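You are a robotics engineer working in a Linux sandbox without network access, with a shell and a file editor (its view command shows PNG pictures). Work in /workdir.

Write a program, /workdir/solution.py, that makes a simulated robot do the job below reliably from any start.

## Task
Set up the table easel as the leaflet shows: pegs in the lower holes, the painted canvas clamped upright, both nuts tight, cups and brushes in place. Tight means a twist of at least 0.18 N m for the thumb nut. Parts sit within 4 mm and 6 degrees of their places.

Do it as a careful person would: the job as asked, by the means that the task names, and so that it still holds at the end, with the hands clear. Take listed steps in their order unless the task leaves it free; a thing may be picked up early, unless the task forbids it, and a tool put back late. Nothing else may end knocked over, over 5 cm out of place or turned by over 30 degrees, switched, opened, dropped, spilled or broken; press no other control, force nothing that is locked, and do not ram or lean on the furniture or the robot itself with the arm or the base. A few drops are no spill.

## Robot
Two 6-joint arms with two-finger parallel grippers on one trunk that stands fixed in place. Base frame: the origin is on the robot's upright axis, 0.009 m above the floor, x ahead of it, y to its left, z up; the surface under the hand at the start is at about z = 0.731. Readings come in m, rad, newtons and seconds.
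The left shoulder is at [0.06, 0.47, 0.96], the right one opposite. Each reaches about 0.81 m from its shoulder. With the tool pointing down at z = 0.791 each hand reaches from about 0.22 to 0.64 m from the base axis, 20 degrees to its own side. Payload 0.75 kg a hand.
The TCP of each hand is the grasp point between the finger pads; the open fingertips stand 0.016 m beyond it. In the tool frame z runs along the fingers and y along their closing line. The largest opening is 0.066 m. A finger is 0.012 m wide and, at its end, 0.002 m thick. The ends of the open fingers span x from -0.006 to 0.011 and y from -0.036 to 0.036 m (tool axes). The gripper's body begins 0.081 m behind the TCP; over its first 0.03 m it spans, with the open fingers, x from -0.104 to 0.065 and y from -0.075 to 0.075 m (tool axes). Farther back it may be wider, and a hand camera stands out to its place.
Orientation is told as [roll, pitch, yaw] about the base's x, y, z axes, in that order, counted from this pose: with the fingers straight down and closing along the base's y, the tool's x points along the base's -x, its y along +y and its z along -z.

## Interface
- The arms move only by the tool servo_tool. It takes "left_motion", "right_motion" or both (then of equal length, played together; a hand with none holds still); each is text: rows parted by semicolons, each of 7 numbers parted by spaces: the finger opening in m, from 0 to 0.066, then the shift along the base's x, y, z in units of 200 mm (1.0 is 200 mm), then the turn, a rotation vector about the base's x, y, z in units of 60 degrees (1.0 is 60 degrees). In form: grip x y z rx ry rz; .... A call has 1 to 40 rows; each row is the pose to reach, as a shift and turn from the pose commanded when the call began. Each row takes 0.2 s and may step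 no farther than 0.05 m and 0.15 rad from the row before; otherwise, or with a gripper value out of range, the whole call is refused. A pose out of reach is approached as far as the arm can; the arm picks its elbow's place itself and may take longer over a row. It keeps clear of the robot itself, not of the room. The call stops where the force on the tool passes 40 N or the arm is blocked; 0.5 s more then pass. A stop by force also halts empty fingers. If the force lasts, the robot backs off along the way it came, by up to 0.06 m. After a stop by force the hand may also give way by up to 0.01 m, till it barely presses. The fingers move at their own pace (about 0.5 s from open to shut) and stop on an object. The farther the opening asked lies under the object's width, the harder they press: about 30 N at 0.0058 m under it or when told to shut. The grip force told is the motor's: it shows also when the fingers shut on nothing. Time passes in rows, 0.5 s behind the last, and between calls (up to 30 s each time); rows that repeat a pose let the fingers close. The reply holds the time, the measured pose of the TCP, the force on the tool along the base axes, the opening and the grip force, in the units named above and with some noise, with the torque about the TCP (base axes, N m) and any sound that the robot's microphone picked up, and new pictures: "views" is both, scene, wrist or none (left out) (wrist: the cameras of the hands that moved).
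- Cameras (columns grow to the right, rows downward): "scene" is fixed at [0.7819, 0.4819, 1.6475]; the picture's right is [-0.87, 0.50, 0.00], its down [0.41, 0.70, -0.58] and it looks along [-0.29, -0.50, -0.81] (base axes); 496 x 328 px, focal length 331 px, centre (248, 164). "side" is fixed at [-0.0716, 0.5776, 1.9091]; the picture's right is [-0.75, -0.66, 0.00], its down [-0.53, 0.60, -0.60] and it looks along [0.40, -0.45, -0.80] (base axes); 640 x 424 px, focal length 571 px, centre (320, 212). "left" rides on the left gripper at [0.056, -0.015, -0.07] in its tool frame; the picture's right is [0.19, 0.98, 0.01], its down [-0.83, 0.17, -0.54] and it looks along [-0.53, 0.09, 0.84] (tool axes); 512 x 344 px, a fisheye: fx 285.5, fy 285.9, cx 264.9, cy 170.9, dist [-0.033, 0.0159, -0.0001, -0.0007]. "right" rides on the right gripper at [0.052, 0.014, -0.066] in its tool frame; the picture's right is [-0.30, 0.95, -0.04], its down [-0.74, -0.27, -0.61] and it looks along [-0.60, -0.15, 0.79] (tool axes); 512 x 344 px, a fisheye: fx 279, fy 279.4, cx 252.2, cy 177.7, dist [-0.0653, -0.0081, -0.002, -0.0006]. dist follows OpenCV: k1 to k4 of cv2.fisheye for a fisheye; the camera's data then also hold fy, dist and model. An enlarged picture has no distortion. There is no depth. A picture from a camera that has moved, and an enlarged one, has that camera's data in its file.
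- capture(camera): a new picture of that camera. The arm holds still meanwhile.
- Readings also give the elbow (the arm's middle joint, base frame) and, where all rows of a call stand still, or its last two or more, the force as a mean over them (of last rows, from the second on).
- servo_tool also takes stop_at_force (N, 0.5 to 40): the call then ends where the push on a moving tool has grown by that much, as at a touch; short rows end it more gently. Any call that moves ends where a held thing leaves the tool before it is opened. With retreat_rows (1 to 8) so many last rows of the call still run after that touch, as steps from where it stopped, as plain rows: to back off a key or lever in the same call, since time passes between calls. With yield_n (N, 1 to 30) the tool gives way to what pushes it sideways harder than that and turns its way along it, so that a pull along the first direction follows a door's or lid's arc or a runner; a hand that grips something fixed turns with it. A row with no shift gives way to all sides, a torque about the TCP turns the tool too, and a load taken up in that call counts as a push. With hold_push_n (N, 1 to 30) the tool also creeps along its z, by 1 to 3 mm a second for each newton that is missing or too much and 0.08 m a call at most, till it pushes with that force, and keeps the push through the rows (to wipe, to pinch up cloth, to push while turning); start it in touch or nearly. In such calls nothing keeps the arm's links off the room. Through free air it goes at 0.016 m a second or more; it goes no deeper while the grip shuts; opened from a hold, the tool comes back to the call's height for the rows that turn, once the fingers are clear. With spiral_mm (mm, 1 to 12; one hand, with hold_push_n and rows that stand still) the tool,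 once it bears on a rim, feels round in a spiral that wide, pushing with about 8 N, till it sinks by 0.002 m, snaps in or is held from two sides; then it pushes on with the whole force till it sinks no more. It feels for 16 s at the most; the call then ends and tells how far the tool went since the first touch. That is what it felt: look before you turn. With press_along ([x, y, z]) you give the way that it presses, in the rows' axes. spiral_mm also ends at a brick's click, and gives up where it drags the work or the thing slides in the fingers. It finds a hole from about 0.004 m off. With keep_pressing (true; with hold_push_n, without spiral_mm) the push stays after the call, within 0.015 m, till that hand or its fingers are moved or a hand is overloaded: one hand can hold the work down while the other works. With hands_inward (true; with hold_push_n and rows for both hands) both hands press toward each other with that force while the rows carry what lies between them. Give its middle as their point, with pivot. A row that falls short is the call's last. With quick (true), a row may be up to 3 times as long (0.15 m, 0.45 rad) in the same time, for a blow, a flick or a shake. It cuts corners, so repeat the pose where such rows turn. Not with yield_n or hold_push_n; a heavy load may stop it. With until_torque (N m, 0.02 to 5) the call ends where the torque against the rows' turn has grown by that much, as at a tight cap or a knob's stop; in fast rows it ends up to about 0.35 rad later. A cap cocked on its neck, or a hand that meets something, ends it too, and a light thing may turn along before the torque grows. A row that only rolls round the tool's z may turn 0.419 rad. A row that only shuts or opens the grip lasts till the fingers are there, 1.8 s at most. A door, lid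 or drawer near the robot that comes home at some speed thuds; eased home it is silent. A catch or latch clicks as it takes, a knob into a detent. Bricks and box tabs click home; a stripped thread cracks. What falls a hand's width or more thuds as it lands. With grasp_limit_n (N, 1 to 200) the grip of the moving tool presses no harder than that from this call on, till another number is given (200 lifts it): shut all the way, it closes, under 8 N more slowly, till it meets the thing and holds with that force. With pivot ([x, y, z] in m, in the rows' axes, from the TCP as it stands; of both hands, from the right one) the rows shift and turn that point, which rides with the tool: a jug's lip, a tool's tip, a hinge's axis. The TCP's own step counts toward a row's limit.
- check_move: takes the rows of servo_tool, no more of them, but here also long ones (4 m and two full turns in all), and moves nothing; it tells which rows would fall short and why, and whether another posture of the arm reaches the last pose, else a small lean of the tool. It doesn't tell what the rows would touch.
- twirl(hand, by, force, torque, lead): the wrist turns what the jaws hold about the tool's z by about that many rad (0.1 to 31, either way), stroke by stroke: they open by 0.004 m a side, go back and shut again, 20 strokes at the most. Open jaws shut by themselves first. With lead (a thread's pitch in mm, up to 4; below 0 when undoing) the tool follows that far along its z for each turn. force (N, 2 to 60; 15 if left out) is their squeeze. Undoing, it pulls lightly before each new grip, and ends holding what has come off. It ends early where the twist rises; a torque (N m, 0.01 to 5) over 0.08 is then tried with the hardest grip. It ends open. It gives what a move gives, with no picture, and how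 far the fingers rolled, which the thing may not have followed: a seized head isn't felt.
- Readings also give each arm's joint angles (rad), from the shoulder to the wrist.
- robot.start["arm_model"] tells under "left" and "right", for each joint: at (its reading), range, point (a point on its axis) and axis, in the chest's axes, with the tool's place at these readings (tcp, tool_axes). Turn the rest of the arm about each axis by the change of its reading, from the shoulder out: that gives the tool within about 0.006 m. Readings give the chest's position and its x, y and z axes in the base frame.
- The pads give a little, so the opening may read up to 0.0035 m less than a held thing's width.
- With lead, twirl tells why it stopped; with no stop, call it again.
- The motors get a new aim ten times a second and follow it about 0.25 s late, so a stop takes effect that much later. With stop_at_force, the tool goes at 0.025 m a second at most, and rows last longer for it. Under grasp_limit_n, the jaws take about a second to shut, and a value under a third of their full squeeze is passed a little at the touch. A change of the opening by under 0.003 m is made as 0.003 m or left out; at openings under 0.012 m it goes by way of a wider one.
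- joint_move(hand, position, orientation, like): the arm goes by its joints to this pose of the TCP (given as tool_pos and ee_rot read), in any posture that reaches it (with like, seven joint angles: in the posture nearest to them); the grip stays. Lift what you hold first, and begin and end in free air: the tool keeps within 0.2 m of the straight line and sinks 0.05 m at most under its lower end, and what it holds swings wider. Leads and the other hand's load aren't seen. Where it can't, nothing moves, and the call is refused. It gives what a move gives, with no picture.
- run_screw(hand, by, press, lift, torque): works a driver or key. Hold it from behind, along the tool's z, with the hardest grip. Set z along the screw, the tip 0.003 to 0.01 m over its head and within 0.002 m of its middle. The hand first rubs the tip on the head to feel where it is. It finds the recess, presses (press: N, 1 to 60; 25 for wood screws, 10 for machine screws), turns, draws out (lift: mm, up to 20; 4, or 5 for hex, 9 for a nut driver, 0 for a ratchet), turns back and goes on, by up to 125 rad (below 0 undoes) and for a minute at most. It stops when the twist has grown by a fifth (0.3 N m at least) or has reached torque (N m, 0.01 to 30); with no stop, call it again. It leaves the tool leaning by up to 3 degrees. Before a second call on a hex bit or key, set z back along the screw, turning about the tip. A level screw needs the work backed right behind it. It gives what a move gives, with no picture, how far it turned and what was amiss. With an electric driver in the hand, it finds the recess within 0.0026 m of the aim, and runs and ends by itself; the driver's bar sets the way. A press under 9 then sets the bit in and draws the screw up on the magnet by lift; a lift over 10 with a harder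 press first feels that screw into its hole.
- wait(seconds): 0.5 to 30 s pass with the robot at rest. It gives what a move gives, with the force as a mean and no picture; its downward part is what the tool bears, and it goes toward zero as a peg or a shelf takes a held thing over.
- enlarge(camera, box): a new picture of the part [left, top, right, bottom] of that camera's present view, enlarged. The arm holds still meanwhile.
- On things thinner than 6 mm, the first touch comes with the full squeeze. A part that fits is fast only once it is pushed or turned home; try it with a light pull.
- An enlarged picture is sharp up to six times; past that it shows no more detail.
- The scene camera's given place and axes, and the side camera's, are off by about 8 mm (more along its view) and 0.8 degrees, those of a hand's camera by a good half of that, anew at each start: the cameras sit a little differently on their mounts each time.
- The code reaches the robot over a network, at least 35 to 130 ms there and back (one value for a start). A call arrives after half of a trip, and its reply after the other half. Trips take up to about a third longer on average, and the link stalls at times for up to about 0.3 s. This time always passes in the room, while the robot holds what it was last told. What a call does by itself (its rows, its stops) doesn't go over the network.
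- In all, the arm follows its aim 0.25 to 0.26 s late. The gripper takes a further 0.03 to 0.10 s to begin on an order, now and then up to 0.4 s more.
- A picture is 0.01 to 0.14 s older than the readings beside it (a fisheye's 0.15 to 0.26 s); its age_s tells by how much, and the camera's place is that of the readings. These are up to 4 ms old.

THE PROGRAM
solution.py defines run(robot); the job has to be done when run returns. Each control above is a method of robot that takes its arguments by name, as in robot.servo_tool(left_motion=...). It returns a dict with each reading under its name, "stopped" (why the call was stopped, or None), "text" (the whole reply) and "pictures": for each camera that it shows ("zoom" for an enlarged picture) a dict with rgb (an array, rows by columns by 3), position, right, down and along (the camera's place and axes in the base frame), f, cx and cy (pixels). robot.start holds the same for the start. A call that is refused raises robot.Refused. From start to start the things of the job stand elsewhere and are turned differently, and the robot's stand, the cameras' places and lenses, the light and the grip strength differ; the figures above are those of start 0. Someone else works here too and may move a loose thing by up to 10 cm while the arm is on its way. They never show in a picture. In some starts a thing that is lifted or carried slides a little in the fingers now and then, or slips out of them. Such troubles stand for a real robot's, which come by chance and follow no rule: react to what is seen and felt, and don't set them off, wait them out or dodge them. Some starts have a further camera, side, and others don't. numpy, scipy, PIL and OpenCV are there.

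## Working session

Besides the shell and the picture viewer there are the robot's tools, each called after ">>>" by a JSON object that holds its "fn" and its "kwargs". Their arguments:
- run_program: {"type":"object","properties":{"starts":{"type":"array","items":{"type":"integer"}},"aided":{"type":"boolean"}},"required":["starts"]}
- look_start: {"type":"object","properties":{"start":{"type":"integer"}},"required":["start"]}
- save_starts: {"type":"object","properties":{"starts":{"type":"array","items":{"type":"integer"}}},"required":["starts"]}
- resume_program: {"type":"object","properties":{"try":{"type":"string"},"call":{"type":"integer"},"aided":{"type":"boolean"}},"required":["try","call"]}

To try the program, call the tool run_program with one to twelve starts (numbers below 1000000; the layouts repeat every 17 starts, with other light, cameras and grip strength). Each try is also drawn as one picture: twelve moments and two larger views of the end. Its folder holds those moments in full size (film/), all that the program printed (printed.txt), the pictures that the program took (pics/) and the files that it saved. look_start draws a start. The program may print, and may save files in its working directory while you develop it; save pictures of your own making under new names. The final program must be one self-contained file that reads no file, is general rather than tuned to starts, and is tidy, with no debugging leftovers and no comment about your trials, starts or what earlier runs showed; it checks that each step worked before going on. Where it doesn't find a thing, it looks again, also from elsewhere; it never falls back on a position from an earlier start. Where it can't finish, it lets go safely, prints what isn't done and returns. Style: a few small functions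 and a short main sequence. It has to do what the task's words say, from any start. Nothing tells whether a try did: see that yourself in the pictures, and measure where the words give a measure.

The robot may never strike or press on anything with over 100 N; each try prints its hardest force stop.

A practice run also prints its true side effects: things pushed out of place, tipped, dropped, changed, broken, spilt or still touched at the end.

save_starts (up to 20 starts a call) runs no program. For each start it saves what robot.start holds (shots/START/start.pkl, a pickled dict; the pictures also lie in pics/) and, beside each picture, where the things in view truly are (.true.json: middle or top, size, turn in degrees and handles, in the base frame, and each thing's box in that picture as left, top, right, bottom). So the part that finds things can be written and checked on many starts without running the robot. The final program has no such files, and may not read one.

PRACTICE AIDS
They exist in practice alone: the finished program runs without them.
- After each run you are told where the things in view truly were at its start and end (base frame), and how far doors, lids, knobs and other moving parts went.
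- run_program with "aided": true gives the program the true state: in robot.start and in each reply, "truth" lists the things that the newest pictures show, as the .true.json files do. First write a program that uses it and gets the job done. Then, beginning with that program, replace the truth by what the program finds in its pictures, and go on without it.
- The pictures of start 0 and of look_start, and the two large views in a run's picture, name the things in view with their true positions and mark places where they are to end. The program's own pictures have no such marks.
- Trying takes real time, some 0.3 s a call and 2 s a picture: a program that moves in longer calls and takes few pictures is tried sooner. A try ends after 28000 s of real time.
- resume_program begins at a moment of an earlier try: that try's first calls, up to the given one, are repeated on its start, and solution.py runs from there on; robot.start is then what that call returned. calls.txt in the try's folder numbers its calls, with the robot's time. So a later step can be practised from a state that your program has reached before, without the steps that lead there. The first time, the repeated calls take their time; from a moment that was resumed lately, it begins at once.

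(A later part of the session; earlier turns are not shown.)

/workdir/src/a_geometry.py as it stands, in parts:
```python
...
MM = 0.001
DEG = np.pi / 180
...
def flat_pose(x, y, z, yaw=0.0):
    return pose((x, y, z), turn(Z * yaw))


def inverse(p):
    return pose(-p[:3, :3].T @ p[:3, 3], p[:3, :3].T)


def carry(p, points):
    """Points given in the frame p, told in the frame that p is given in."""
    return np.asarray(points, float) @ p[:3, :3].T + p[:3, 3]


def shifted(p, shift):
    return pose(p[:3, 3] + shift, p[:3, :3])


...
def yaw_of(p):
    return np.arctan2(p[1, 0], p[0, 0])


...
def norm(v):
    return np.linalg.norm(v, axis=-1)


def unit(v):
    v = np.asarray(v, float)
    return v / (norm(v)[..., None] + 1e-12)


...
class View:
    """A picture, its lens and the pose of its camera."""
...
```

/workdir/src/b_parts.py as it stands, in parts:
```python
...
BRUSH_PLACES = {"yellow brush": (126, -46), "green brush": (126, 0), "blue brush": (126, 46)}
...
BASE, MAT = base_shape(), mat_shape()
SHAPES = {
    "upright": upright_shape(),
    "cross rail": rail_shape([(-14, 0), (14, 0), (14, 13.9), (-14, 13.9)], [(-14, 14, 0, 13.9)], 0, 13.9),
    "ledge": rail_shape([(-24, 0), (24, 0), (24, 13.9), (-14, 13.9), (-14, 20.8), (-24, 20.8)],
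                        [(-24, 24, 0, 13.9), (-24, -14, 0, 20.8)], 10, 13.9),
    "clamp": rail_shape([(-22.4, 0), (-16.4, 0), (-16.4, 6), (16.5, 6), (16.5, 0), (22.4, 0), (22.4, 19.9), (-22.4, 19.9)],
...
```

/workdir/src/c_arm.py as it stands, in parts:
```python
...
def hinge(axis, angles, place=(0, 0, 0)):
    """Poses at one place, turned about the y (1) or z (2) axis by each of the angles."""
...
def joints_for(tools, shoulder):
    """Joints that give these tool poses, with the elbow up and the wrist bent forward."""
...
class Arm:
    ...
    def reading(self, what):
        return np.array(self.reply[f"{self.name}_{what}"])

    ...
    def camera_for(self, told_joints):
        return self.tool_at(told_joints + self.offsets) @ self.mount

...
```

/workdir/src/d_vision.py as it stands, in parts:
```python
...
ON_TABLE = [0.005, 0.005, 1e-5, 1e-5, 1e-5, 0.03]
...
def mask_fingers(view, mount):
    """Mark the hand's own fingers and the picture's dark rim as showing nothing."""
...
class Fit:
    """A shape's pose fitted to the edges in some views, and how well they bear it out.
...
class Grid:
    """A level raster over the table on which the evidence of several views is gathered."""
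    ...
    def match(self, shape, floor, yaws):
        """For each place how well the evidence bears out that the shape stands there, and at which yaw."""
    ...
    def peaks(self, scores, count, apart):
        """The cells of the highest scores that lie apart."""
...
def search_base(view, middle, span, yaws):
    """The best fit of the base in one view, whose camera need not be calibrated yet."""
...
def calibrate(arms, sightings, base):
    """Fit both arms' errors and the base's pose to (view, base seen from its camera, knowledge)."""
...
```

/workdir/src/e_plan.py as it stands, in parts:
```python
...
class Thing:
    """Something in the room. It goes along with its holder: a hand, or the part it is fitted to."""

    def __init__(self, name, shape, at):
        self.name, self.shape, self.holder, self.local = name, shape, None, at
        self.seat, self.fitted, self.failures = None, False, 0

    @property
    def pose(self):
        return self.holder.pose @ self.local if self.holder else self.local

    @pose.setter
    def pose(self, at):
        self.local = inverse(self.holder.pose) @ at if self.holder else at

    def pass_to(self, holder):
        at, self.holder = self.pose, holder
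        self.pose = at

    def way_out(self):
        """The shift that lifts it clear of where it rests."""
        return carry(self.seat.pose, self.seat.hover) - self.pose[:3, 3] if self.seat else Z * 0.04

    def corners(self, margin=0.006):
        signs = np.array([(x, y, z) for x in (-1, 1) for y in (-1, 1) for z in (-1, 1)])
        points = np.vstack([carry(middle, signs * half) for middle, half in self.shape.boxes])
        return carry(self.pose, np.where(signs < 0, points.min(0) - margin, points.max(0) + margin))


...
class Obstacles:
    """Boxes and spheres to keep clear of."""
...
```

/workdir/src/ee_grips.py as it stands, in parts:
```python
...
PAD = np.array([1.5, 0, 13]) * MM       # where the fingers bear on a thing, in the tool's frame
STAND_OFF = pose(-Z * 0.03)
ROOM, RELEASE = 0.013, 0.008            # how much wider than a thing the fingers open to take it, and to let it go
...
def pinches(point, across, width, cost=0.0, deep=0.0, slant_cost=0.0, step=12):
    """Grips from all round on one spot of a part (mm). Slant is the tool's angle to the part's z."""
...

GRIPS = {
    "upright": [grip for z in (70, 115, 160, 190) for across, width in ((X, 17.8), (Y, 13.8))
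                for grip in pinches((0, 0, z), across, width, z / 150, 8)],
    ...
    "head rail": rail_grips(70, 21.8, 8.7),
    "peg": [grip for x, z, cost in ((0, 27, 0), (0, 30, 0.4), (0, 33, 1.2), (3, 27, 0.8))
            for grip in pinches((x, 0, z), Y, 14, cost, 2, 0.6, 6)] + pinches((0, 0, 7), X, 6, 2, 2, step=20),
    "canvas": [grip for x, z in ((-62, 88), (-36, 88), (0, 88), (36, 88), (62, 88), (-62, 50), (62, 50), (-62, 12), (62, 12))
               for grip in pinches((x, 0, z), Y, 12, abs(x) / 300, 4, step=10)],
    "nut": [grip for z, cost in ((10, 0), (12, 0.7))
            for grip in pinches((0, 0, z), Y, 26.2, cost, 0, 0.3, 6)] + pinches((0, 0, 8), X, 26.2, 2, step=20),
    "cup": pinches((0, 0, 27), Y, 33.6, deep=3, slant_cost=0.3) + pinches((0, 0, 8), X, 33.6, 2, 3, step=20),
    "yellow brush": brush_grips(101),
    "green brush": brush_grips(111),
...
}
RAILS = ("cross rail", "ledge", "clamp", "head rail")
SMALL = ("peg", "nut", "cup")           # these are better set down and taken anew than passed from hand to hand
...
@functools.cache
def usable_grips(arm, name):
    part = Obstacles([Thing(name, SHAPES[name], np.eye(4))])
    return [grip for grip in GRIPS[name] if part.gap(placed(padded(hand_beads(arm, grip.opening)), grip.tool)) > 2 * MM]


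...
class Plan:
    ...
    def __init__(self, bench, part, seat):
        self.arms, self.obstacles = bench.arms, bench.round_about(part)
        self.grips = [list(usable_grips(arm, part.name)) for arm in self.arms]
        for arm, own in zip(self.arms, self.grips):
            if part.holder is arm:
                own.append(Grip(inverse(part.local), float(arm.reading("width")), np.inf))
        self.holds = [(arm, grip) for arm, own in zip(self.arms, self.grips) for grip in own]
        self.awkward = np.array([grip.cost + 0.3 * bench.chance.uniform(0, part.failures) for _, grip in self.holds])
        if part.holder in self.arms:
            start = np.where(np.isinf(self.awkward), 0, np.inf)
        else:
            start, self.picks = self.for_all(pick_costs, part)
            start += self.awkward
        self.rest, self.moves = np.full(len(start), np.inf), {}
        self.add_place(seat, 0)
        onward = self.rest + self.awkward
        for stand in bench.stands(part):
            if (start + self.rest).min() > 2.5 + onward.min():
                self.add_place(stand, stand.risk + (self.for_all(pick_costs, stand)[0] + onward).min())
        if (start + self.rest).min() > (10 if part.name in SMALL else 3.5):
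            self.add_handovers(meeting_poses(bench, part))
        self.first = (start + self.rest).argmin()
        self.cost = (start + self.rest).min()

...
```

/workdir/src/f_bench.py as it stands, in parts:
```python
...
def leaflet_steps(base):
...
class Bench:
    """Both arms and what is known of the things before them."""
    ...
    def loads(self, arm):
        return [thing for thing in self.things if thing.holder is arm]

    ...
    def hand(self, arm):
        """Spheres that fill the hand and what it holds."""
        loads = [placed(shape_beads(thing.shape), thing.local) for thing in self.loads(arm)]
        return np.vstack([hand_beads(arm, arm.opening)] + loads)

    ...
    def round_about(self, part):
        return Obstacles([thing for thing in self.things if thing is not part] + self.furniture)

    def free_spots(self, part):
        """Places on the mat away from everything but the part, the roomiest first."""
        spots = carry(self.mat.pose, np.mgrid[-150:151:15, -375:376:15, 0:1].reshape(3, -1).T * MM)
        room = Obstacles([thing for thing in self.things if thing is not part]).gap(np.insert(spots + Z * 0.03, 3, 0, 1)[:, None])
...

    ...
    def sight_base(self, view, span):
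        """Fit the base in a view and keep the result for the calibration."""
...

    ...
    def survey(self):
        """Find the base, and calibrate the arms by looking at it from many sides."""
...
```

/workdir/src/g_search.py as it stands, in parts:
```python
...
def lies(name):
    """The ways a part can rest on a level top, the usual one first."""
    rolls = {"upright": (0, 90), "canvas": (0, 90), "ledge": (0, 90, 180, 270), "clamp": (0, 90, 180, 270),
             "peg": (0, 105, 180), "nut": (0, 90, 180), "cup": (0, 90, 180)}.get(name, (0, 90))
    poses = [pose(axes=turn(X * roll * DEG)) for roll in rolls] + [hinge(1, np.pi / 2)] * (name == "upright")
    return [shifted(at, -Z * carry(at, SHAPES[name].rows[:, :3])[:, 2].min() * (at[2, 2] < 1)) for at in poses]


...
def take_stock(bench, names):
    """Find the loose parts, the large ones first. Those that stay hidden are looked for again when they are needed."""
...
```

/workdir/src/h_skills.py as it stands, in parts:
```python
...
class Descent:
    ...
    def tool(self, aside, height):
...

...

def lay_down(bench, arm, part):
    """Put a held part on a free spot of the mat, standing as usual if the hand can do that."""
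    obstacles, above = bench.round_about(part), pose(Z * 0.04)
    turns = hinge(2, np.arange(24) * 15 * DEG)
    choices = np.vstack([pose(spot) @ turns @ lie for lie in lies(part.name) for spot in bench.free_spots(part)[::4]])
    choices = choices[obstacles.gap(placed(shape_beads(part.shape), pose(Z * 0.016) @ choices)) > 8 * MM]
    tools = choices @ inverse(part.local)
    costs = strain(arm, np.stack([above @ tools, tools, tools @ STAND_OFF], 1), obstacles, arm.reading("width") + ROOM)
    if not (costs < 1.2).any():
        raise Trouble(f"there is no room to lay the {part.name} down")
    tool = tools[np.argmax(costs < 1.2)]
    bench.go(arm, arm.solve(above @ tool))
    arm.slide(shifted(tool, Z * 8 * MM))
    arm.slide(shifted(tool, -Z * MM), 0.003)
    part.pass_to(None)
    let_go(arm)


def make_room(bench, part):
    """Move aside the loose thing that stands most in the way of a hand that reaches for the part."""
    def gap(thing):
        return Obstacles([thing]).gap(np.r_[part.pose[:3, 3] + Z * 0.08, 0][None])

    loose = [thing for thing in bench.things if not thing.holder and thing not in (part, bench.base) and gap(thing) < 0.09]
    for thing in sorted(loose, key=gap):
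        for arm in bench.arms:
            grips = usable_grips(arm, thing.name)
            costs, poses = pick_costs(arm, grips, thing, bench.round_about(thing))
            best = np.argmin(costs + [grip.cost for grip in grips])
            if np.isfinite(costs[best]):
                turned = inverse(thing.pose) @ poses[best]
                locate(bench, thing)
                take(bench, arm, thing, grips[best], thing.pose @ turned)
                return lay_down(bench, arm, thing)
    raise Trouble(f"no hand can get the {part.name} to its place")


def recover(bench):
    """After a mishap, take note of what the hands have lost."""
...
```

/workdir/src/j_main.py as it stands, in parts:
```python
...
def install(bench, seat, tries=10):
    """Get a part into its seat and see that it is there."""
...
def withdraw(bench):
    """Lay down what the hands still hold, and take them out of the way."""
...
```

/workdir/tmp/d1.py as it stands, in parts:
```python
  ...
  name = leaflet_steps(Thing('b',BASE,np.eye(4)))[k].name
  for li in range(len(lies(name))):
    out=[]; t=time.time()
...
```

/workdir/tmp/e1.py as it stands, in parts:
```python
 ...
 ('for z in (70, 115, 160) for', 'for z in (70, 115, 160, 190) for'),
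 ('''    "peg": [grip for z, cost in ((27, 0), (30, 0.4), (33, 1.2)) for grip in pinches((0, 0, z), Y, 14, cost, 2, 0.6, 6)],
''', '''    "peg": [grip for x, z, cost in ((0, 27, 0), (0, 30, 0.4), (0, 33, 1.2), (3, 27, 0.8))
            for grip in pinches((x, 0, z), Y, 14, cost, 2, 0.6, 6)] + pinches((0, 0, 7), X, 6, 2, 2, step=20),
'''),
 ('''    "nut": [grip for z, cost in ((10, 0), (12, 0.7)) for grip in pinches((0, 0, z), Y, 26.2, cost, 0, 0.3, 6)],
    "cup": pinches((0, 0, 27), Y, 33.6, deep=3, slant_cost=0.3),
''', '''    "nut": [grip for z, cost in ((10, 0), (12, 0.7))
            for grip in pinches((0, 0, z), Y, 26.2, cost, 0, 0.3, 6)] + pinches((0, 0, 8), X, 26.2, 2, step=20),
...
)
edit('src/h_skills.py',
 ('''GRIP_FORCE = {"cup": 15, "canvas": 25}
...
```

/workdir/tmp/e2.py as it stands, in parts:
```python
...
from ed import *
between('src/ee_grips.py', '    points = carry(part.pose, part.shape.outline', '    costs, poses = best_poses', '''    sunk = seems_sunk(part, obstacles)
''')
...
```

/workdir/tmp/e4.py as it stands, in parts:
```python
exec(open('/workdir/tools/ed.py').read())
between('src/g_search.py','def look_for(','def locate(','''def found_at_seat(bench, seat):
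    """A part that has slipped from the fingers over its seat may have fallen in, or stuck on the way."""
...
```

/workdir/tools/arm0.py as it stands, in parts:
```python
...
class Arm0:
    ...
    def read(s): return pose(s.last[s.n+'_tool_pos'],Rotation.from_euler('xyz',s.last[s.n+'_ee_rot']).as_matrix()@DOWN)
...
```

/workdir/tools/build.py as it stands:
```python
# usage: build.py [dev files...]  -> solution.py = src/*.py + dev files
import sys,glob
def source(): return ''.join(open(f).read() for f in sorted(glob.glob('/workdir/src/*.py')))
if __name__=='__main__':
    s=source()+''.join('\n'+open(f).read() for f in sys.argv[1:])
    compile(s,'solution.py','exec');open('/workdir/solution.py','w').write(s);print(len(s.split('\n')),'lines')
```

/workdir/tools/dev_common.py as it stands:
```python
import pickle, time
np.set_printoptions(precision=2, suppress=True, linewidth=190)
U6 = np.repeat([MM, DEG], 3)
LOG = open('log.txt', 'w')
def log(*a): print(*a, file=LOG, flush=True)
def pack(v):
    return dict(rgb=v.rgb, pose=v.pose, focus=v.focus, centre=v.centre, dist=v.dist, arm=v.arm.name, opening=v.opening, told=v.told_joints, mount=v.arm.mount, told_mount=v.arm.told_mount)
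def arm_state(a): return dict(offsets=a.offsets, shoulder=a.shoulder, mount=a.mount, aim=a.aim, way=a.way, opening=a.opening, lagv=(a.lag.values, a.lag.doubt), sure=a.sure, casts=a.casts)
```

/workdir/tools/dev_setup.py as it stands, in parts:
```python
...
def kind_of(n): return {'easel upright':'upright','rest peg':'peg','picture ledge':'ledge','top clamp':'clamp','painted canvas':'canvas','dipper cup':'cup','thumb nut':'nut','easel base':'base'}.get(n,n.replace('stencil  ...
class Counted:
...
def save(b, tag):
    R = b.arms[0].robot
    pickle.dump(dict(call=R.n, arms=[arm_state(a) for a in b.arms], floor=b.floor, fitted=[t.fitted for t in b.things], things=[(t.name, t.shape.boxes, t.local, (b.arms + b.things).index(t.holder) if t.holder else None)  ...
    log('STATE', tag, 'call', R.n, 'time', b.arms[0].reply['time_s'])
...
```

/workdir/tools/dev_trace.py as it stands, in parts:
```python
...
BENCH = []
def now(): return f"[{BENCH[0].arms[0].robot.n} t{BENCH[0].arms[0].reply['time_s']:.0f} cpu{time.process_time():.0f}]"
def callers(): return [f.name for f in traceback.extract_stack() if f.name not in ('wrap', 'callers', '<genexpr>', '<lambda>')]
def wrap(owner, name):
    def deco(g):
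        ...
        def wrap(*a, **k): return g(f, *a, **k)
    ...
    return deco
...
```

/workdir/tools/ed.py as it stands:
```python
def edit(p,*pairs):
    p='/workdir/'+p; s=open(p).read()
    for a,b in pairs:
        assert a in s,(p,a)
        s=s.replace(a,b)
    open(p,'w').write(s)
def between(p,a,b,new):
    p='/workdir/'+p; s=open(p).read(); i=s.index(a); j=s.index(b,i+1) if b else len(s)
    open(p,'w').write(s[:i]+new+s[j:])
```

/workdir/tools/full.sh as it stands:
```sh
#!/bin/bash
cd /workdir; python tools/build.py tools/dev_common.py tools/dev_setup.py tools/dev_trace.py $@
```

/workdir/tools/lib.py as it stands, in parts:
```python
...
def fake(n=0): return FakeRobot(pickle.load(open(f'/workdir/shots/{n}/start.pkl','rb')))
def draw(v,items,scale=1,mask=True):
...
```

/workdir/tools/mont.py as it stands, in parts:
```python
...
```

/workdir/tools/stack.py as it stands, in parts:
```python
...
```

```bash
cd /workdir && cat > tmp/e3.py <<'E'
import sys; sys.path.insert(0,'tools')
from ed import *
edit('src/ee_grips.py',
 ('''    "peg": [grip for x, z, cost in ((0, 27, 0), (0, 30, 0.4), (0, 33, 1.2), (3, 27, 0.8))
            for grip in pinches((x, 0, z), Y, 14, cost, 2, 0.6, 6)] + pinches((0, 0, 7), X, 6, 2, 2, step=20),
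''','''    "peg": [grip for z, cost in ((27, 0), (30, 0.4), (33, 1.2)) for grip in pinches((0, 0, z), Y, 14, cost, 2, 0.6, 6)],
'''),
 ('''    "nut": [grip for z, cost in ((10, 0), (12, 0.7))
            for grip in pinches((0, 0, z), Y, 26.2, cost, 0, 0.3, 6)] + pinches((0, 0, 8), X, 26.2, 2, step=20),
    "cup": pinches((0, 0, 27), Y, 33.6, deep=3, slant_cost=0.3) + pinches((0, 0, 8), X, 33.6, 2, 3, step=20),
''','''    "nut": [grip for z, cost in ((10, 0), (12, 0.7)) for grip in pinches((0, 0, z), Y, 26.2, cost, 0, 0.3, 6)],
    "cup": pinches((0, 0, 27), Y, 33.6, deep=3, slant_cost=0.3),
'''),
 ('''GRIPS = {
''', '''def low_grips(heights, across, width, reach=5):
    """Grips on a stick that lies on the table: the fingertips go only so far (mm) past its axis."""
    grips = [grip for z in heights for grip in pinches((0, 0, z), across, width, 1.5) if abs(grip.tool[2, 2]) < 0.85]
    for grip in grips:
        down = unit(grip.tool[:3, 2] * (1, 1, 0))
        grip.tool = shifted(grip.tool, down * (reach * MM - (carry(grip.tool, FINGERTIP) @ down).max()))
    return grips


def edge_grips(*edges):
    """Grips on the top and bottom of a rail that lies on its side. An edge is its y and its thickness."""
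    return [grip for x in (-40, 0, 40) for y, thick in edges for grip in pinches((x, y, thick / 2), Z, thick, 1.5, 2, step=18)]


GRIPS = {
'''),
 ('''RAILS = (''', '''FALLEN_GRIPS = {
    "upright": low_grips((75, 115, 170), X, 17.8) + low_grips((75, 115, 170), Y, 13.8, 7),
    "cross rail": edge_grips((-5, 13.9), (5, 13.9)),
    "ledge": edge_grips((-17, 20.8), (15, 13.9)),
    "clamp": edge_grips((-17, 19.9), (17, 19.9)),
    "head rail": edge_grips((-2, 11.9), (2, 11.9)),
    "peg": low_grips((25,), Y, 14) + pinches((0, 0, 7), X, 6, 2, 2, step=18),
    "nut": pinches((0, 0, 8), X, 26.2, 1.5, step=18),
    "cup": pinches((0, 0, 8), X, 33.6, 1.5, 3, step=18),
    **dict.fromkeys(BRUSH_PLACES, low_grips((30, 55), Y, 12, 4.5)),
}
RAILS = ('''),
 ('''STAND_OFF =''', '''FINGERTIP = np.array([(-6.5, 0, 16), (9.5, 0, 16)]) * MM
STAND_OFF ='''),
 ('''def usable_grips(arm, name):
    part = Obstacles([Thing(name, SHAPES[name], np.eye(4))])
    return [grip for grip in GRIPS[name] if''', '''def usable_grips(arm, name, fallen=False):
    part, grips = Obstacles([Thing(name, SHAPES[name], np.eye(4))]), GRIPS[name] + FALLEN_GRIPS.get(name, []) * fallen
    return [grip for grip in grips if'''),
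 ('list(usable_grips(arm, part.name))', 'list(usable_grips(arm, part.name, part.fallen))'),
)
edit('src/e_plan.py', ('''    def pass_to(''', '''    @property
    def fallen(self):
        return not self.holder and bool(self.pose[2, 2] < 0.9)

    def pass_to('''))
edit('src/g_search.py', ('"ledge": (0, 90, 180, 270)', '"ledge": (0, 90, 190, 270)'), ('"peg": (0, 105, 180)', '"peg": (0, 90, 180)'))
E
python tmp/e3.py; python tools/build.py; sed -i 's/for li in range(len(lies(name))):/for li in range(1,len(lies(name))):/' tmp/d1.py
(python tmp/d1.py 1,2,5,7,8 > tmp/o1.txt 2>&1 &) ; python tmp/d1.py 4,13,15 ; cat tmp/o1.txt
```

```text
2093 lines
peg 1 2.6 2.5 infh(0 [ 0.56 -0.26]) infh(0 [ 0.5 -0. ]) infh(28 [ 0.52 -0.18]) infh(8 [ 0.32 -0.2 ]) infh(2 [ 0.46 -0.04]) 4.2 119
peg 2 7.1h 6.7h 11.7h 7.1h 7.3h 7.0h 6.8h 7.1h 155
yellow brush 1 8.9h 1.5 10.2h 2.4 infh(0 [ 0.42 -0.06]) 3.3 2.3 infh(0 [ 0.38 -0.11]) 20
blue brush 1 8.8h 7.3h 5.8h 2.2 2.5 2.0 2.0 4.2 18
upright 1 2.3 2.2 2.6 3.1 6.5h 1.9 6.5h 5.9h 63
upright 2 10.1h infh(0 [0.48 0.  ]) 4.1 1.9 infh(0 [0.58 0.1 ]) 2.3 1.4 2.8 69
cross rail 1 5.4h 5.2h 14.2h 5.2h 14.1h 5.2h 5.3h 5.3h 122
head rail 1 infh(0 [0.62 0.17]) infh(0 [0.49 0.21]) infh(0 [0.5  0.04]) infh(0 [0.53 0.09]) infh(0 [0.53 0.09]) infh(0 [0.55 0.14]) infh(0 [0.56 0.27]) infh(0 [0.47 0.27]) 68
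```

```bash
cd /workdir && cat tmp/o1.txt | tr -d '\000' | tail -9; cat > tmp/e4.py <<'E'
import sys; sys.path.insert(0,'tools')
from ed import *
edit('src/h_skills.py',
 ('''def lay_down(bench, arm, part):
    """Put a held part on a free spot of the mat, standing as usual if the hand can do that."""
    obstacles, above = bench.round_about(part), pose(Z * 0.04)
    turns = hinge(2, np.arange(24) * 15 * DEG)
    choices = np.vstack([pose(spot) @ turns @ lie for lie in lies(part.name) for spot in bench.free_spots(part)[::4]])
''', '''def lay_down(bench, arm, part, away_from=Z):
    """Put a held part on a free spot of the mat within easy reach, standing as usual if the hand can do that."""
    obstacles, above = bench.round_about(part), pose(Z * 0.04)
    turns = hinge(2, bench.chance.permutation(24) * 15 * DEG)
    spots = sorted(bench.free_spots(part)[::4], key=lambda spot: (norm(spot - away_from) < 0.14, norm(spot - arm.shoulder) > 0.53))
    choices = np.vstack([pose(spot) @ turns @ lie for lie in lies(part.name) for spot in spots])
'''),
 ('''    """Move aside the loose thing that stands most in the way of a hand that reaches for the part."""
''', '''    """Move a fallen part to a better place, or else the loose thing that stands most in the way of a hand."""
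'''),
 ('for thing in sorted(loose, key=gap):', 'for thing in [part] * part.fallen + sorted(loose, key=gap):'),
 ('usable_grips(arm, thing.name)', 'usable_grips(arm, thing.name, thing.fallen)'),
 ('return lay_down(bench, arm, thing)', 'return lay_down(bench, arm, thing, place)'),
 ('''    def gap(thing):
        return Obstacles([thing]).gap(np.r_[part.pose[:3, 3] + Z * 0.08, 0][None])

''', '''    def gap(thing):
        return Obstacles([thing]).gap(np.r_[place + Z * 0.08, 0][None])

    place = part.pose[:3, 3]
'''))
E
python tmp/e4.py
cat > tools/dev_drop.py <<'E'
DROP = dict(step=-1, done=set(), rng=None, truth={}, n=0, left=0)
@wrap(Arm, 'send')
def _(f, a, aims, **k):
    b = BENCH[0]
    if DROP['step'] in DROP.get('set', ()) and DROP['step'] not in DROP['done'] and b.loads(a) and 'travel' in callers():
        r = DROP['left']; DROP['left'] -= len(aims)
        if r < len(aims):
            DROP['done'].add(DROP['step']); r = max(min(r, len(aims) - 3), 0)
            if r: f(a, aims[:r], **k)
            a.opening = min(float(a.reading('width')) + .012, .066); f(a, aims[r:r + 2]); a.grip(0); DROP['truth'] = {}
            log('DROPPED', b.loads(a)[0].name, (b.loads(a)[0].pose[:3, 3] - Z * b.floor).round(2), now()); return False
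    return f(a, aims, **k)
@wrap(Arm, 'picture')
def _(f, a, *x):
    v = f(a, *x)
    for t in getattr(a.robot, 'truth', []): DROP['truth'][t['name'], tuple(np.round(t['centre'], 2))] = t
    return v
@wrap(None, 'found_in')
def _(f, b, name, views, middle, span):
    T = [t for t in DROP['truth'].values() if kind_of(t['name']) == name]; DROP['n'] += 1
    log('  TRUTH', DROP['n'], [(t['centre'], t['yaw'], t['tilt'], (np.array(t['foot_top_z']) - b.floor).round(3).tolist()) for t in T])
    pickle.dump(dict(views=[dict(pack(v), free=v.free, cast=v.cast, doubt=v.doubt) for v in views], name=name, middle=middle, span=span, truth=T), open(f'drop{DROP["n"]}.pkl', 'wb')); save(b, f'd{DROP["n"]}')
    return f(b, name, views, middle, span)
@wrap(None, 'look_for')
def _(f, b, seat):
    save(b, f'l{DROP["n"] + 1}'); return f(b, seat)
def run(robot):
    b = Bench(Counted(robot)); S = leaflet_steps(b.base); rng = np.random.default_rng(int(abs(robot.start['left_tool_pos'][0]) * 1e4))
    DROP['set'] = set(rng.choice([0, 1, 2, 3, 4, 5, 7, 8], 4, False)) | set(rng.choice([9, 10, 11, 12, 13, 14, 15], 4, False)); log('SET', DROP['set'])
    b.survey(); take_stock(b, [s.name for s in S]); broken = False
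    for k, seat in enumerate(S):
        if (broken and k < 11) or (k > 8 and k not in DROP['set']): continue
        DROP['step'] = k; DROP['left'] = rng.integers(1, 11)
        try: install(b, seat, 5); print(k, seat.name, 'ok', 'dropped' * (k in DROP['done']), end='; ')
        except Exception as e:
            print(k, seat.name, 'FAILED', e, end='; '); log(traceback.format_exc()); broken = k < 9; recover(b)
            for a in b.arms:
                with contextlib.suppress(Trouble):
                    for p in b.loads(a): lay_down(b, a, p)
    withdraw(b)
E
sed -i "s/for k in ('done',)/for k in ('last_seen',)/" tools/dev_setup.py; tools/full.sh tools/dev_drop.py
```

```text
upright 1 2.3 2.2 2.6 3.1 6.5h 1.9 6.5h 5.9h 63
upright 2 10.1h infh(0 [0.48 0.  ]) 4.1 1.9 infh(0 [0.58 0.1 ]) 2.3 1.4 2.8 69
cross rail 1 5.4h 5.2h 14.2h 5.2h 14.1h 5.2h 5.3h 5.3h 122
ledge 1 14.2h 5.0h 5.0h 5.8h 5.0h 5.9h 5.0h 4.9h 89
ledge 2 4.3h 8.0h 3.7h 8.1h 8.1h 8.0h 7.3h 8.1h 83
ledge 3 2.2 2.1 5.0h 5.1h 2.6 5.6h 2.1 2.7 36
head rail 1 infh(0 [0.62 0.17]) infh(0 [0.49 0.21]) infh(0 [0.5  0.04]) infh(0 [0.53 0.09]) infh(0 [0.53 0.09]) infh(0 [0.55 0.14]) infh(0 [0.56 0.27]) infh(0 [0.47 0.27]) 68
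2271 lines
```

>>> {"fn": "run_program", "kwargs": {"starts": [1,19,37,23], "aided": true}}

```text
start 1: the program ran to its end; ended at 1156 s after 655 calls; force stops 0; side effects: easel rail on the floor; picture: runs/047_start1/film.png
truly, at the start (base frame, m): easel base middle [0.466, -0.111, 0.777], turned -100.0 degrees; easel upright middle [0.633, -0.015, 0.864], turned 88.0 degrees; rest peg middle [0.344, -0.102, 0.763], turned -111.0 degrees; easel upright middle [0.627, -0.155, 0.864], turned 88.0 degrees; rest peg middle [0.488, -0.358, 0.763], turned -129.0 degrees; cross rail middle [0.379, 0.175, 0.753], turned 88.0 degrees; picture ledge middle [0.453, 0.174, 0.757], turned 76.0 degrees; top clamp middle [0.574, 0.167, 0.756], turned 91.0 degrees; head rail middle [0.647, 0.174, 0.752], turned -78.0 degrees; painted canvas middle [0.628, -0.39, 0.796], turned 88.0 degrees; dipper cup middle [0.441, -0.288, 0.765], turned 114.0 degrees; dipper cup middle [0.396, -0.554, 0.759], turned 34.0 degrees; blue stencil brush middle [0.531, -0.43, 0.807], turned 90.0 degrees; green stencil brush middle [0.531, -0.321, 0.802], turned 120.0 degrees; yellow stencil brush middle [0.504, -0.392, 0.797], turned -60.0 degrees; thumb nut middle [0.389, -0.398, 0.754], turned 12.0 degrees
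truly, at the end (base frame, m): easel base middle [0.466, -0.111, 0.777], turned -100.0 degrees; easel upright middle [0.492, -0.055, 0.887], turned 80.0 degrees; rest peg middle [0.344, -0.102, 0.763], turned -111.0 degrees; easel upright middle [0.472, -0.173, 0.887], turned 80.0 degrees; rest peg middle [0.488, -0.358, 0.763], turned -129.0 degrees; cross rail middle [-0.201, 0.614, 0.007], turned -92.0 degrees; picture ledge middle [0.453, 0.174, 0.757], turned 76.0 degrees; top clamp middle [0.574, 0.167, 0.756], turned 91.0 degrees; head rail middle [0.647, 0.174, 0.752], turned -78.0 degrees; painted canvas middle [0.628, -0.39, 0.796], turned 88.0 degrees; dipper cup middle [0.441, -0.288, 0.765], turned 114.0 degrees; dipper cup middle [0.396, -0.554, 0.759], turned 34.0 degrees; blue stencil brush middle [0.531, -0.43, 0.807], turned 90.0 degrees; green stencil brush middle [0.591, -0.116, 0.753], turned 14.0 degrees; yellow stencil brush middle [0.399, -0.228, 0.805], turned 7.0 degrees; thumb nut middle [0.389, -0.398, 0.754], turned 12.0 degrees
0 upright ok ; 1 upright ok ; 2 cross rail FAILED the cross rail is not to be found; 13 yellow brush ok dropped; 14 green brush FAILED no hand can get the green brush to its place; fitted 3 [655 t1156 cpu194] MB 500

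start 19: the program crashed; ended at 126 s after 58 calls; force stops 0; side effects: none; picture: runs/047_start19/film.png
truly, at the start (base frame, m): easel base middle [0.408, 0.069, 0.767], turned -87.0 degrees; easel upright middle [0.566, 0.175, 0.854], turned 94.0 degrees; rest peg middle [0.553, -0.152, 0.753], turned -166.0 degrees; easel upright middle [0.576, 0.035, 0.854], turned -89.0 degrees; rest peg middle [0.312, -0.053, 0.753], turned 40.0 degrees; cross rail middle [0.257, 0.412, 0.743], turned -89.0 degrees; picture ledge middle [0.383, 0.35, 0.747], turned 87.0 degrees; top clamp middle [0.476, 0.368, 0.746], turned 81.0 degrees; head rail middle [0.576, 0.388, 0.742], turned 62.0 degrees; painted canvas middle [0.601, -0.199, 0.786], turned 94.0 degrees; dipper cup middle [0.318, -0.275, 0.755], turned 47.0 degrees; dipper cup middle [0.355, -0.318, 0.755], turned 149.0 degrees; blue stencil brush middle [0.491, -0.295, 0.797], turned -172.0 degrees; green stencil brush middle [0.493, -0.167, 0.792], turned 110.0 degrees; yellow stencil brush middle [0.501, -0.205, 0.787], turned 105.0 degrees; thumb nut middle [0.587, -0.3, 0.744], turned -1.0 degrees
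truly, at the end (base frame, m): easel base middle [0.408, 0.069, 0.767], turned -87.0 degrees; easel upright middle [0.566, 0.175, 0.854], turned 94.0 degrees; rest peg middle [0.553, -0.152, 0.753], turned -166.0 degrees; easel upright middle [0.576, 0.035, 0.854], turned -89.0 degrees; rest peg middle [0.312, -0.053, 0.753], turned 40.0 degrees; cross rail middle [0.257, 0.412, 0.743], turned -89.0 degrees; picture ledge middle [0.383, 0.35, 0.747], turned 87.0 degrees; top clamp middle [0.476, 0.368, 0.746], turned 81.0 degrees; head rail middle [0.576, 0.388, 0.742], turned 62.0 degrees; painted canvas middle [0.601, -0.199, 0.786], turned 94.0 degrees; dipper cup middle [0.318, -0.275, 0.755], turned 47.0 degrees; dipper cup middle [0.355, -0.318, 0.755], turned 149.0 degrees; blue stencil brush middle [0.491, -0.295, 0.797], turned -172.0 degrees; green stencil brush middle [0.493, -0.167, 0.792], turned 110.0 degrees; yellow stencil brush middle [0.501, -0.205, 0.787], turned 105.0 degrees; thumb nut middle [0.587, -0.3, 0.744], turned -1.0 degrees
Traceback (most recent call last):
  File "solution.py", line 2260, in run
    b.survey(); take_stock(b, [s.name for s in S]); broken = False
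    ~~~~~~~~^^
  File "solution.py", line 1513, in survey
    self.furnish([view for view, _, _ in self.sightings])
    ~~~~~~~~~~~~^^^^^^^^^^^^^^^^^^^^^^^^^^^^^^^^^^^^^^^^^
  File "solution.py", line 1518, in furnish
    raise Trouble("the project board is not to be seen")
<run_path>.Trouble: the project board is not to be seen

start 37: the program ran to its end; ended at 1496 s after 812 calls; force stops 0; side effects: none; picture: runs/047_start37/film.png
truly, at the start (base frame, m): easel base middle [0.416, -0.03, 0.783], turned -93.0 degrees; easel upright middle [0.598, 0.081, 0.869], turned 85.0 degrees; rest peg middle [0.305, -0.033, 0.768], turned 102.0 degrees; easel upright middle [0.587, -0.059, 0.869], turned 85.0 degrees; rest peg middle [0.286, -0.228, 0.768], turned 96.0 degrees; cross rail middle [0.341, 0.265, 0.758], turned 66.0 degrees; picture ledge middle [0.445, 0.237, 0.762], turned 100.0 degrees; top clamp middle [0.533, 0.221, 0.761], turned 83.0 degrees; head rail middle [0.618, 0.339, 0.757], turned 154.0 degrees; painted canvas middle [0.578, -0.294, 0.801], turned 85.0 degrees; dipper cup middle [0.351, -0.268, 0.77], turned -24.0 degrees; dipper cup middle [0.42, -0.451, 0.764], turned -45.0 degrees; blue stencil brush middle [0.478, -0.286, 0.812], turned -66.0 degrees; green stencil brush middle [0.483, -0.221, 0.807], turned -146.0 degrees; yellow stencil brush middle [0.451, -0.361, 0.802], turned 47.0 degrees; thumb nut middle [0.414, -0.275, 0.759], turned -113.0 degrees
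truly, at the end (base frame, m): easel base middle [0.416, -0.029, 0.783], turned -93.0 degrees; easel upright middle [0.435, 0.03, 0.892], turned 87.0 degrees; rest peg middle [0.333, -0.22, 0.758], turned -91.0 degrees; easel upright middle [0.43, -0.09, 0.892], turned 87.0 degrees; rest peg middle [0.416, 0.031, 0.835], turned 94.0 degrees; cross rail middle [0.42, -0.03, 0.818], turned 87.0 degrees; picture ledge middle [0.442, 0.297, 0.762], turned 100.0 degrees; top clamp middle [0.533, 0.221, 0.761], turned 83.0 degrees; head rail middle [0.618, 0.339, 0.757], turned 154.0 degrees; painted canvas middle [0.578, -0.294, 0.801], turned 85.0 degrees; dipper cup middle [0.457, 0.091, 0.778], turned -83.0 degrees; dipper cup middle [0.387, 0.095, 0.778], turned -71.0 degrees; blue stencil brush middle [0.478, -0.286, 0.812], turned -66.0 degrees; green stencil brush middle [0.483, -0.221, 0.807], turned -146.0 degrees; yellow stencil brush middle [0.365, -0.153, 0.81], turned -105.0 degrees; thumb nut middle [0.414, -0.275, 0.759], turned -113.0 degrees
0 upright ok ; 1 upright ok ; 2 cross rail ok ; 3 peg ok dropped; 4 peg FAILED there is no room to lay the peg down; 11 cup ok dropped; 12 cup ok dropped; 13 yellow brush ok dropped; fitted 7 [812 t1496 cpu263] MB 509

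start 23: the program ran to its end; ended at 1775 s after 1047 calls; force stops 0; side effects: none; picture: runs/047_start23/film.png
truly, at the start (base frame, m): easel base middle [0.456, -0.05, 0.772], turned 78.0 degrees; easel upright middle [0.631, 0.079, 0.858], turned 86.0 degrees; rest peg middle [0.535, -0.26, 0.757], turned 90.0 degrees; easel upright middle [0.619, -0.06, 0.858], turned 85.0 degrees; rest peg middle [0.369, -0.223, 0.757], turned 99.0 degrees; cross rail middle [0.36, 0.252, 0.747], turned 84.0 degrees; picture ledge middle [0.451, 0.269, 0.751], turned 78.0 degrees; top clamp middle [0.555, 0.27, 0.75], turned -82.0 degrees; head rail middle [0.644, 0.275, 0.746], turned 91.0 degrees; painted canvas middle [0.609, -0.295, 0.79], turned 85.0 degrees; dipper cup middle [0.419, -0.25, 0.76], turned -107.0 degrees; dipper cup middle [0.458, -0.471, 0.754], turned -64.0 degrees; blue stencil brush middle [0.5, -0.326, 0.801], turned 17.0 degrees; green stencil brush middle [0.509, -0.287, 0.796], turned -66.0 degrees; yellow stencil brush middle [0.515, -0.222, 0.791], turned -64.0 degrees; thumb nut middle [0.619, -0.404, 0.748], turned -27.0 degrees
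truly, at the end (base frame, m): easel base middle [0.449, -0.034, 0.772], turned 71.0 degrees; easel upright middle [0.453, 0.028, 0.881], turned 71.0 degrees; rest peg middle [0.433, -0.092, 0.824], turned -112.0 degrees; easel upright middle [0.414, -0.086, 0.881], turned 71.0 degrees; cross rail middle [0.446, -0.033, 0.807], turned 71.0 degrees; picture ledge middle [0.45, 0.27, 0.751], turned 77.0 degrees; top clamp middle [0.554, 0.271, 0.75], turned -82.0 degrees; head rail middle [0.643, 0.276, 0.746], turned 91.0 degrees; painted canvas middle [0.607, -0.295, 0.79], turned 85.0 degrees; dipper cup middle [0.352, -0.099, 0.779], turned -84.0 degrees; dipper cup middle [0.37, -0.147, 0.779], turned -176.0 degrees; blue stencil brush middle [0.498, -0.325, 0.801], turned 17.0 degrees; green stencil brush middle [0.49, 0.085, 0.804], turned 171.0 degrees; yellow stencil brush middle [0.513, -0.221, 0.791], turned -64.0 degrees; thumb nut middle [0.617, -0.403, 0.748], turned -27.0 degrees; thumb nut middle [0.346, -0.365, 0.748], turned 99.0 degrees
0 upright ok ; 1 upright ok ; 2 cross rail ok dropped; 3 peg ok dropped; 4 peg FAILED the peg is not to be found; 12 cup FAILED the cup does not sit right; 14 green brush ok dropped; fitted 5 [1047 t1775 cpu251] MB 506
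```

```bash
cd /workdir; sed -n '/def run_views/,$p' tools/lib.py; ls runs/047_start19/pics/*.png | wc -l; K=0.55 python tools/stack.py 1420 $(ls runs/047_start19/pics/*.png | grep -v 000_ | head -16) runs/047_start19/film/11*
```

```text
def run_views(d,first=0,count=16,state='end'):
    import json
    S=pickle.load(open(f'{d}/state_{state}.pkl','rb')); n=int(d.split('start')[-1]); b=Bench(fake(n)); V=[]
    for a,s in zip(b.arms,S['arms']): a.__dict__.update(s)
    b.floor=S['floor']; cams=['left']*3+['right']*8+['left']*5
    for f,c in list(zip([f for f in sorted(glob.glob(d+'/pics/*.png'),key=lambda f:int(os.path.basename(f).split('_')[0])) if '/000_' not in f],cams))[first:first+count]:
        v=View(dict(json.load(open(f[:-3]+'json')),rgb=cv2.imread(f)[...,::-1])); a=b.arms['right' in c[:12]]
        v.arm,v.opening=a,.066; v.told_joints=joints_for(v.pose@inverse(a.told_mount),a.told_shoulder); v.pose=a.camera_for(v.told_joints); mask_fingers(v,a.mount); V.append(v)
    return b,V
20
```

View /workdir/tmp/m.png

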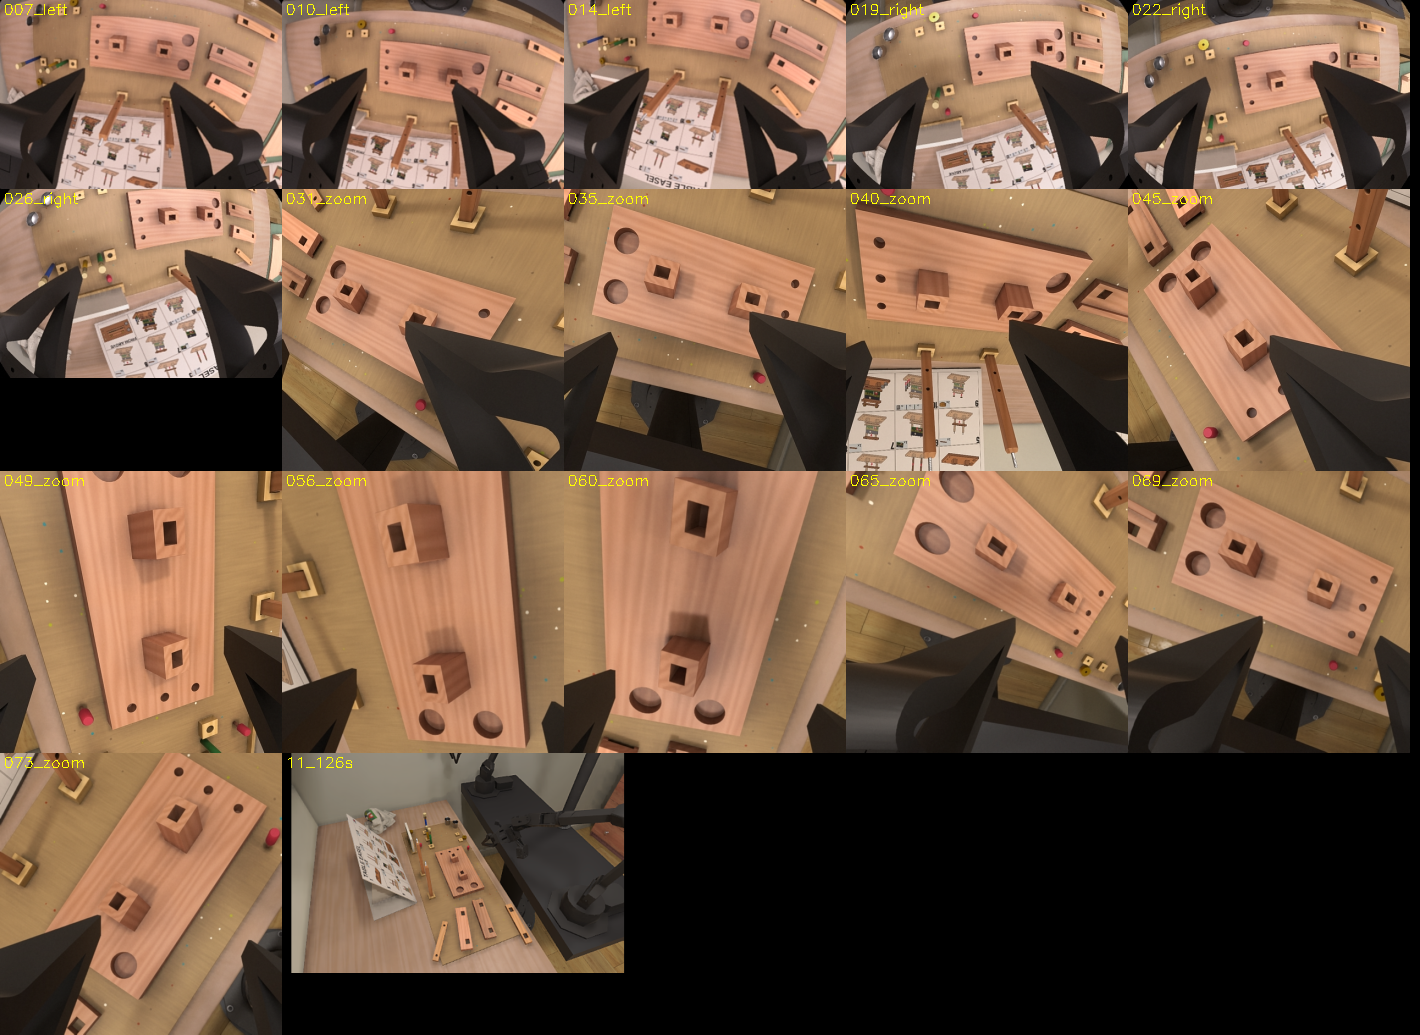

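>>> {"fn": "save_starts", "kwargs": {"starts": [19,37,23]}}

```text
shots/19: start.pkl, pics/000_scene.true.json, pics/000_right.true.json, pics/000_left.true.json, pics/000_side.true.json
shots/37: start.pkl, pics/000_scene.true.json, pics/000_right.true.json, pics/000_left.true.json, pics/000_side.true.json
shots/23: start.pkl, pics/000_scene.true.json, pics/000_right.true.json, pics/000_left.true.json, pics/000_side.true.json
```

```bash
cd /workdir && cat >> tools/lib.py <<'E'

def redo_survey(d):
    import json
    b=Bench(fake(int(d.split('start')[-1]))); V=[]; cams=['left']*3+['right']*8+['left']*5
    for f,c in zip([f for f in sorted(glob.glob(d+'/pics/*.png'),key=lambda f:int(os.path.basename(f).split('_')[0])) if '/000_' not in f],cams):
        v=View(dict(json.load(open(f[:-3]+'json')),rgb=cv2.imread(f)[...,::-1])); a=b.arms['right' in c[:12]]
        v.arm,v.opening=a,.066; v.told_joints=joints_for(v.pose@inverse(a.told_mount),a.told_shoulder); v.pose=a.camera_for(v.told_joints); mask_fingers(v,a.mount); V.append(v)
    fit = max((search_base(view, np.array([0.45, 0, b.floor]), 0.25, np.arange(0, 360, 3) * DEG) for view in V[:6:2]), key=lambda fit: fit.support ** 2 * min(fit.count, 600))
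    b.base.pose=fit.pose
    for v in V[:6]: b.sight_base(v,.06)
    b.calibrate()
    for v in V[6:]:
        v.pose=v.arm.camera_for(v.told_joints); b.sight_base(v,.03); b.calibrate()
    return b,V
E
cat > tmp/m1.py <<'E'
exec(open('/workdir/tools/lib.py').read())
b,V=redo_survey('runs/047_start19'); print(len(b.sightings), b.floor, b.base.pose[:3,3])
views=[v for v,_,_ in b.sightings]
grid = Grid(views, (0.1, -0.7), (0.85, 0.7), 4 * MM)
scores, yaws = grid.match(MAT, b.floor, np.arange(-20, 20, 0.5) * DEG); F=[]
for cell in grid.peaks(scores, 6, 0.015):
    f=Fit(views, MAT, flat_pose(*grid.places[cell], b.floor, yaws[cell]), ON_TABLE); F.append(f)
    print(grid.places[cell]/MM, yaws[cell]/DEG, round(scores[cell],2), f.pose[:2,3]/MM, yaw_of(f.pose)/DEG, f.support, f.merit, f.count)
f=max(F,key=lambda f:f.merit)
cv2.imwrite('tmp/m.png', np.vstack([np.hstack([draw(V[k],[(MAT,f.pose)],1.4,False) for k in ks]) for ks in ((1,3),(0,5))]))
E
python tmp/m1.py
```

```text
16 0.7365541452796797 [0.41 0.07 0.74]
[324.  56.] -1.5 0.48 [322.57  56.49] -1.1488836279926642 0.2863952654588725 0.25220853073870236 3494
[ 320. -124.] -1.0 0.47 [ 321.25 -125.25] -1.1002111956883414 0.28630363509038076 0.22902652850382327 2947
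[324.  72.] -1.5 0.47 [322.85  69.12] -1.0544744863089646 0.2853049301153137 0.26619863891125384 3564
[ 320. -108.] -1.0 0.46 [ 320.37 -108.15] -1.1250541675198644 0.2755886720748715 0.24094723130521956 3062
[320. -92.] -1.0 0.46 [319.75 -92.48] -0.9835052059568324 0.2904738104924908 0.2263490042638258 3137
[324.  28.] -1.5 0.46 [322.27  27.45] -1.1169666550504758 0.2810564566947068 0.26200942729967514 3447
```

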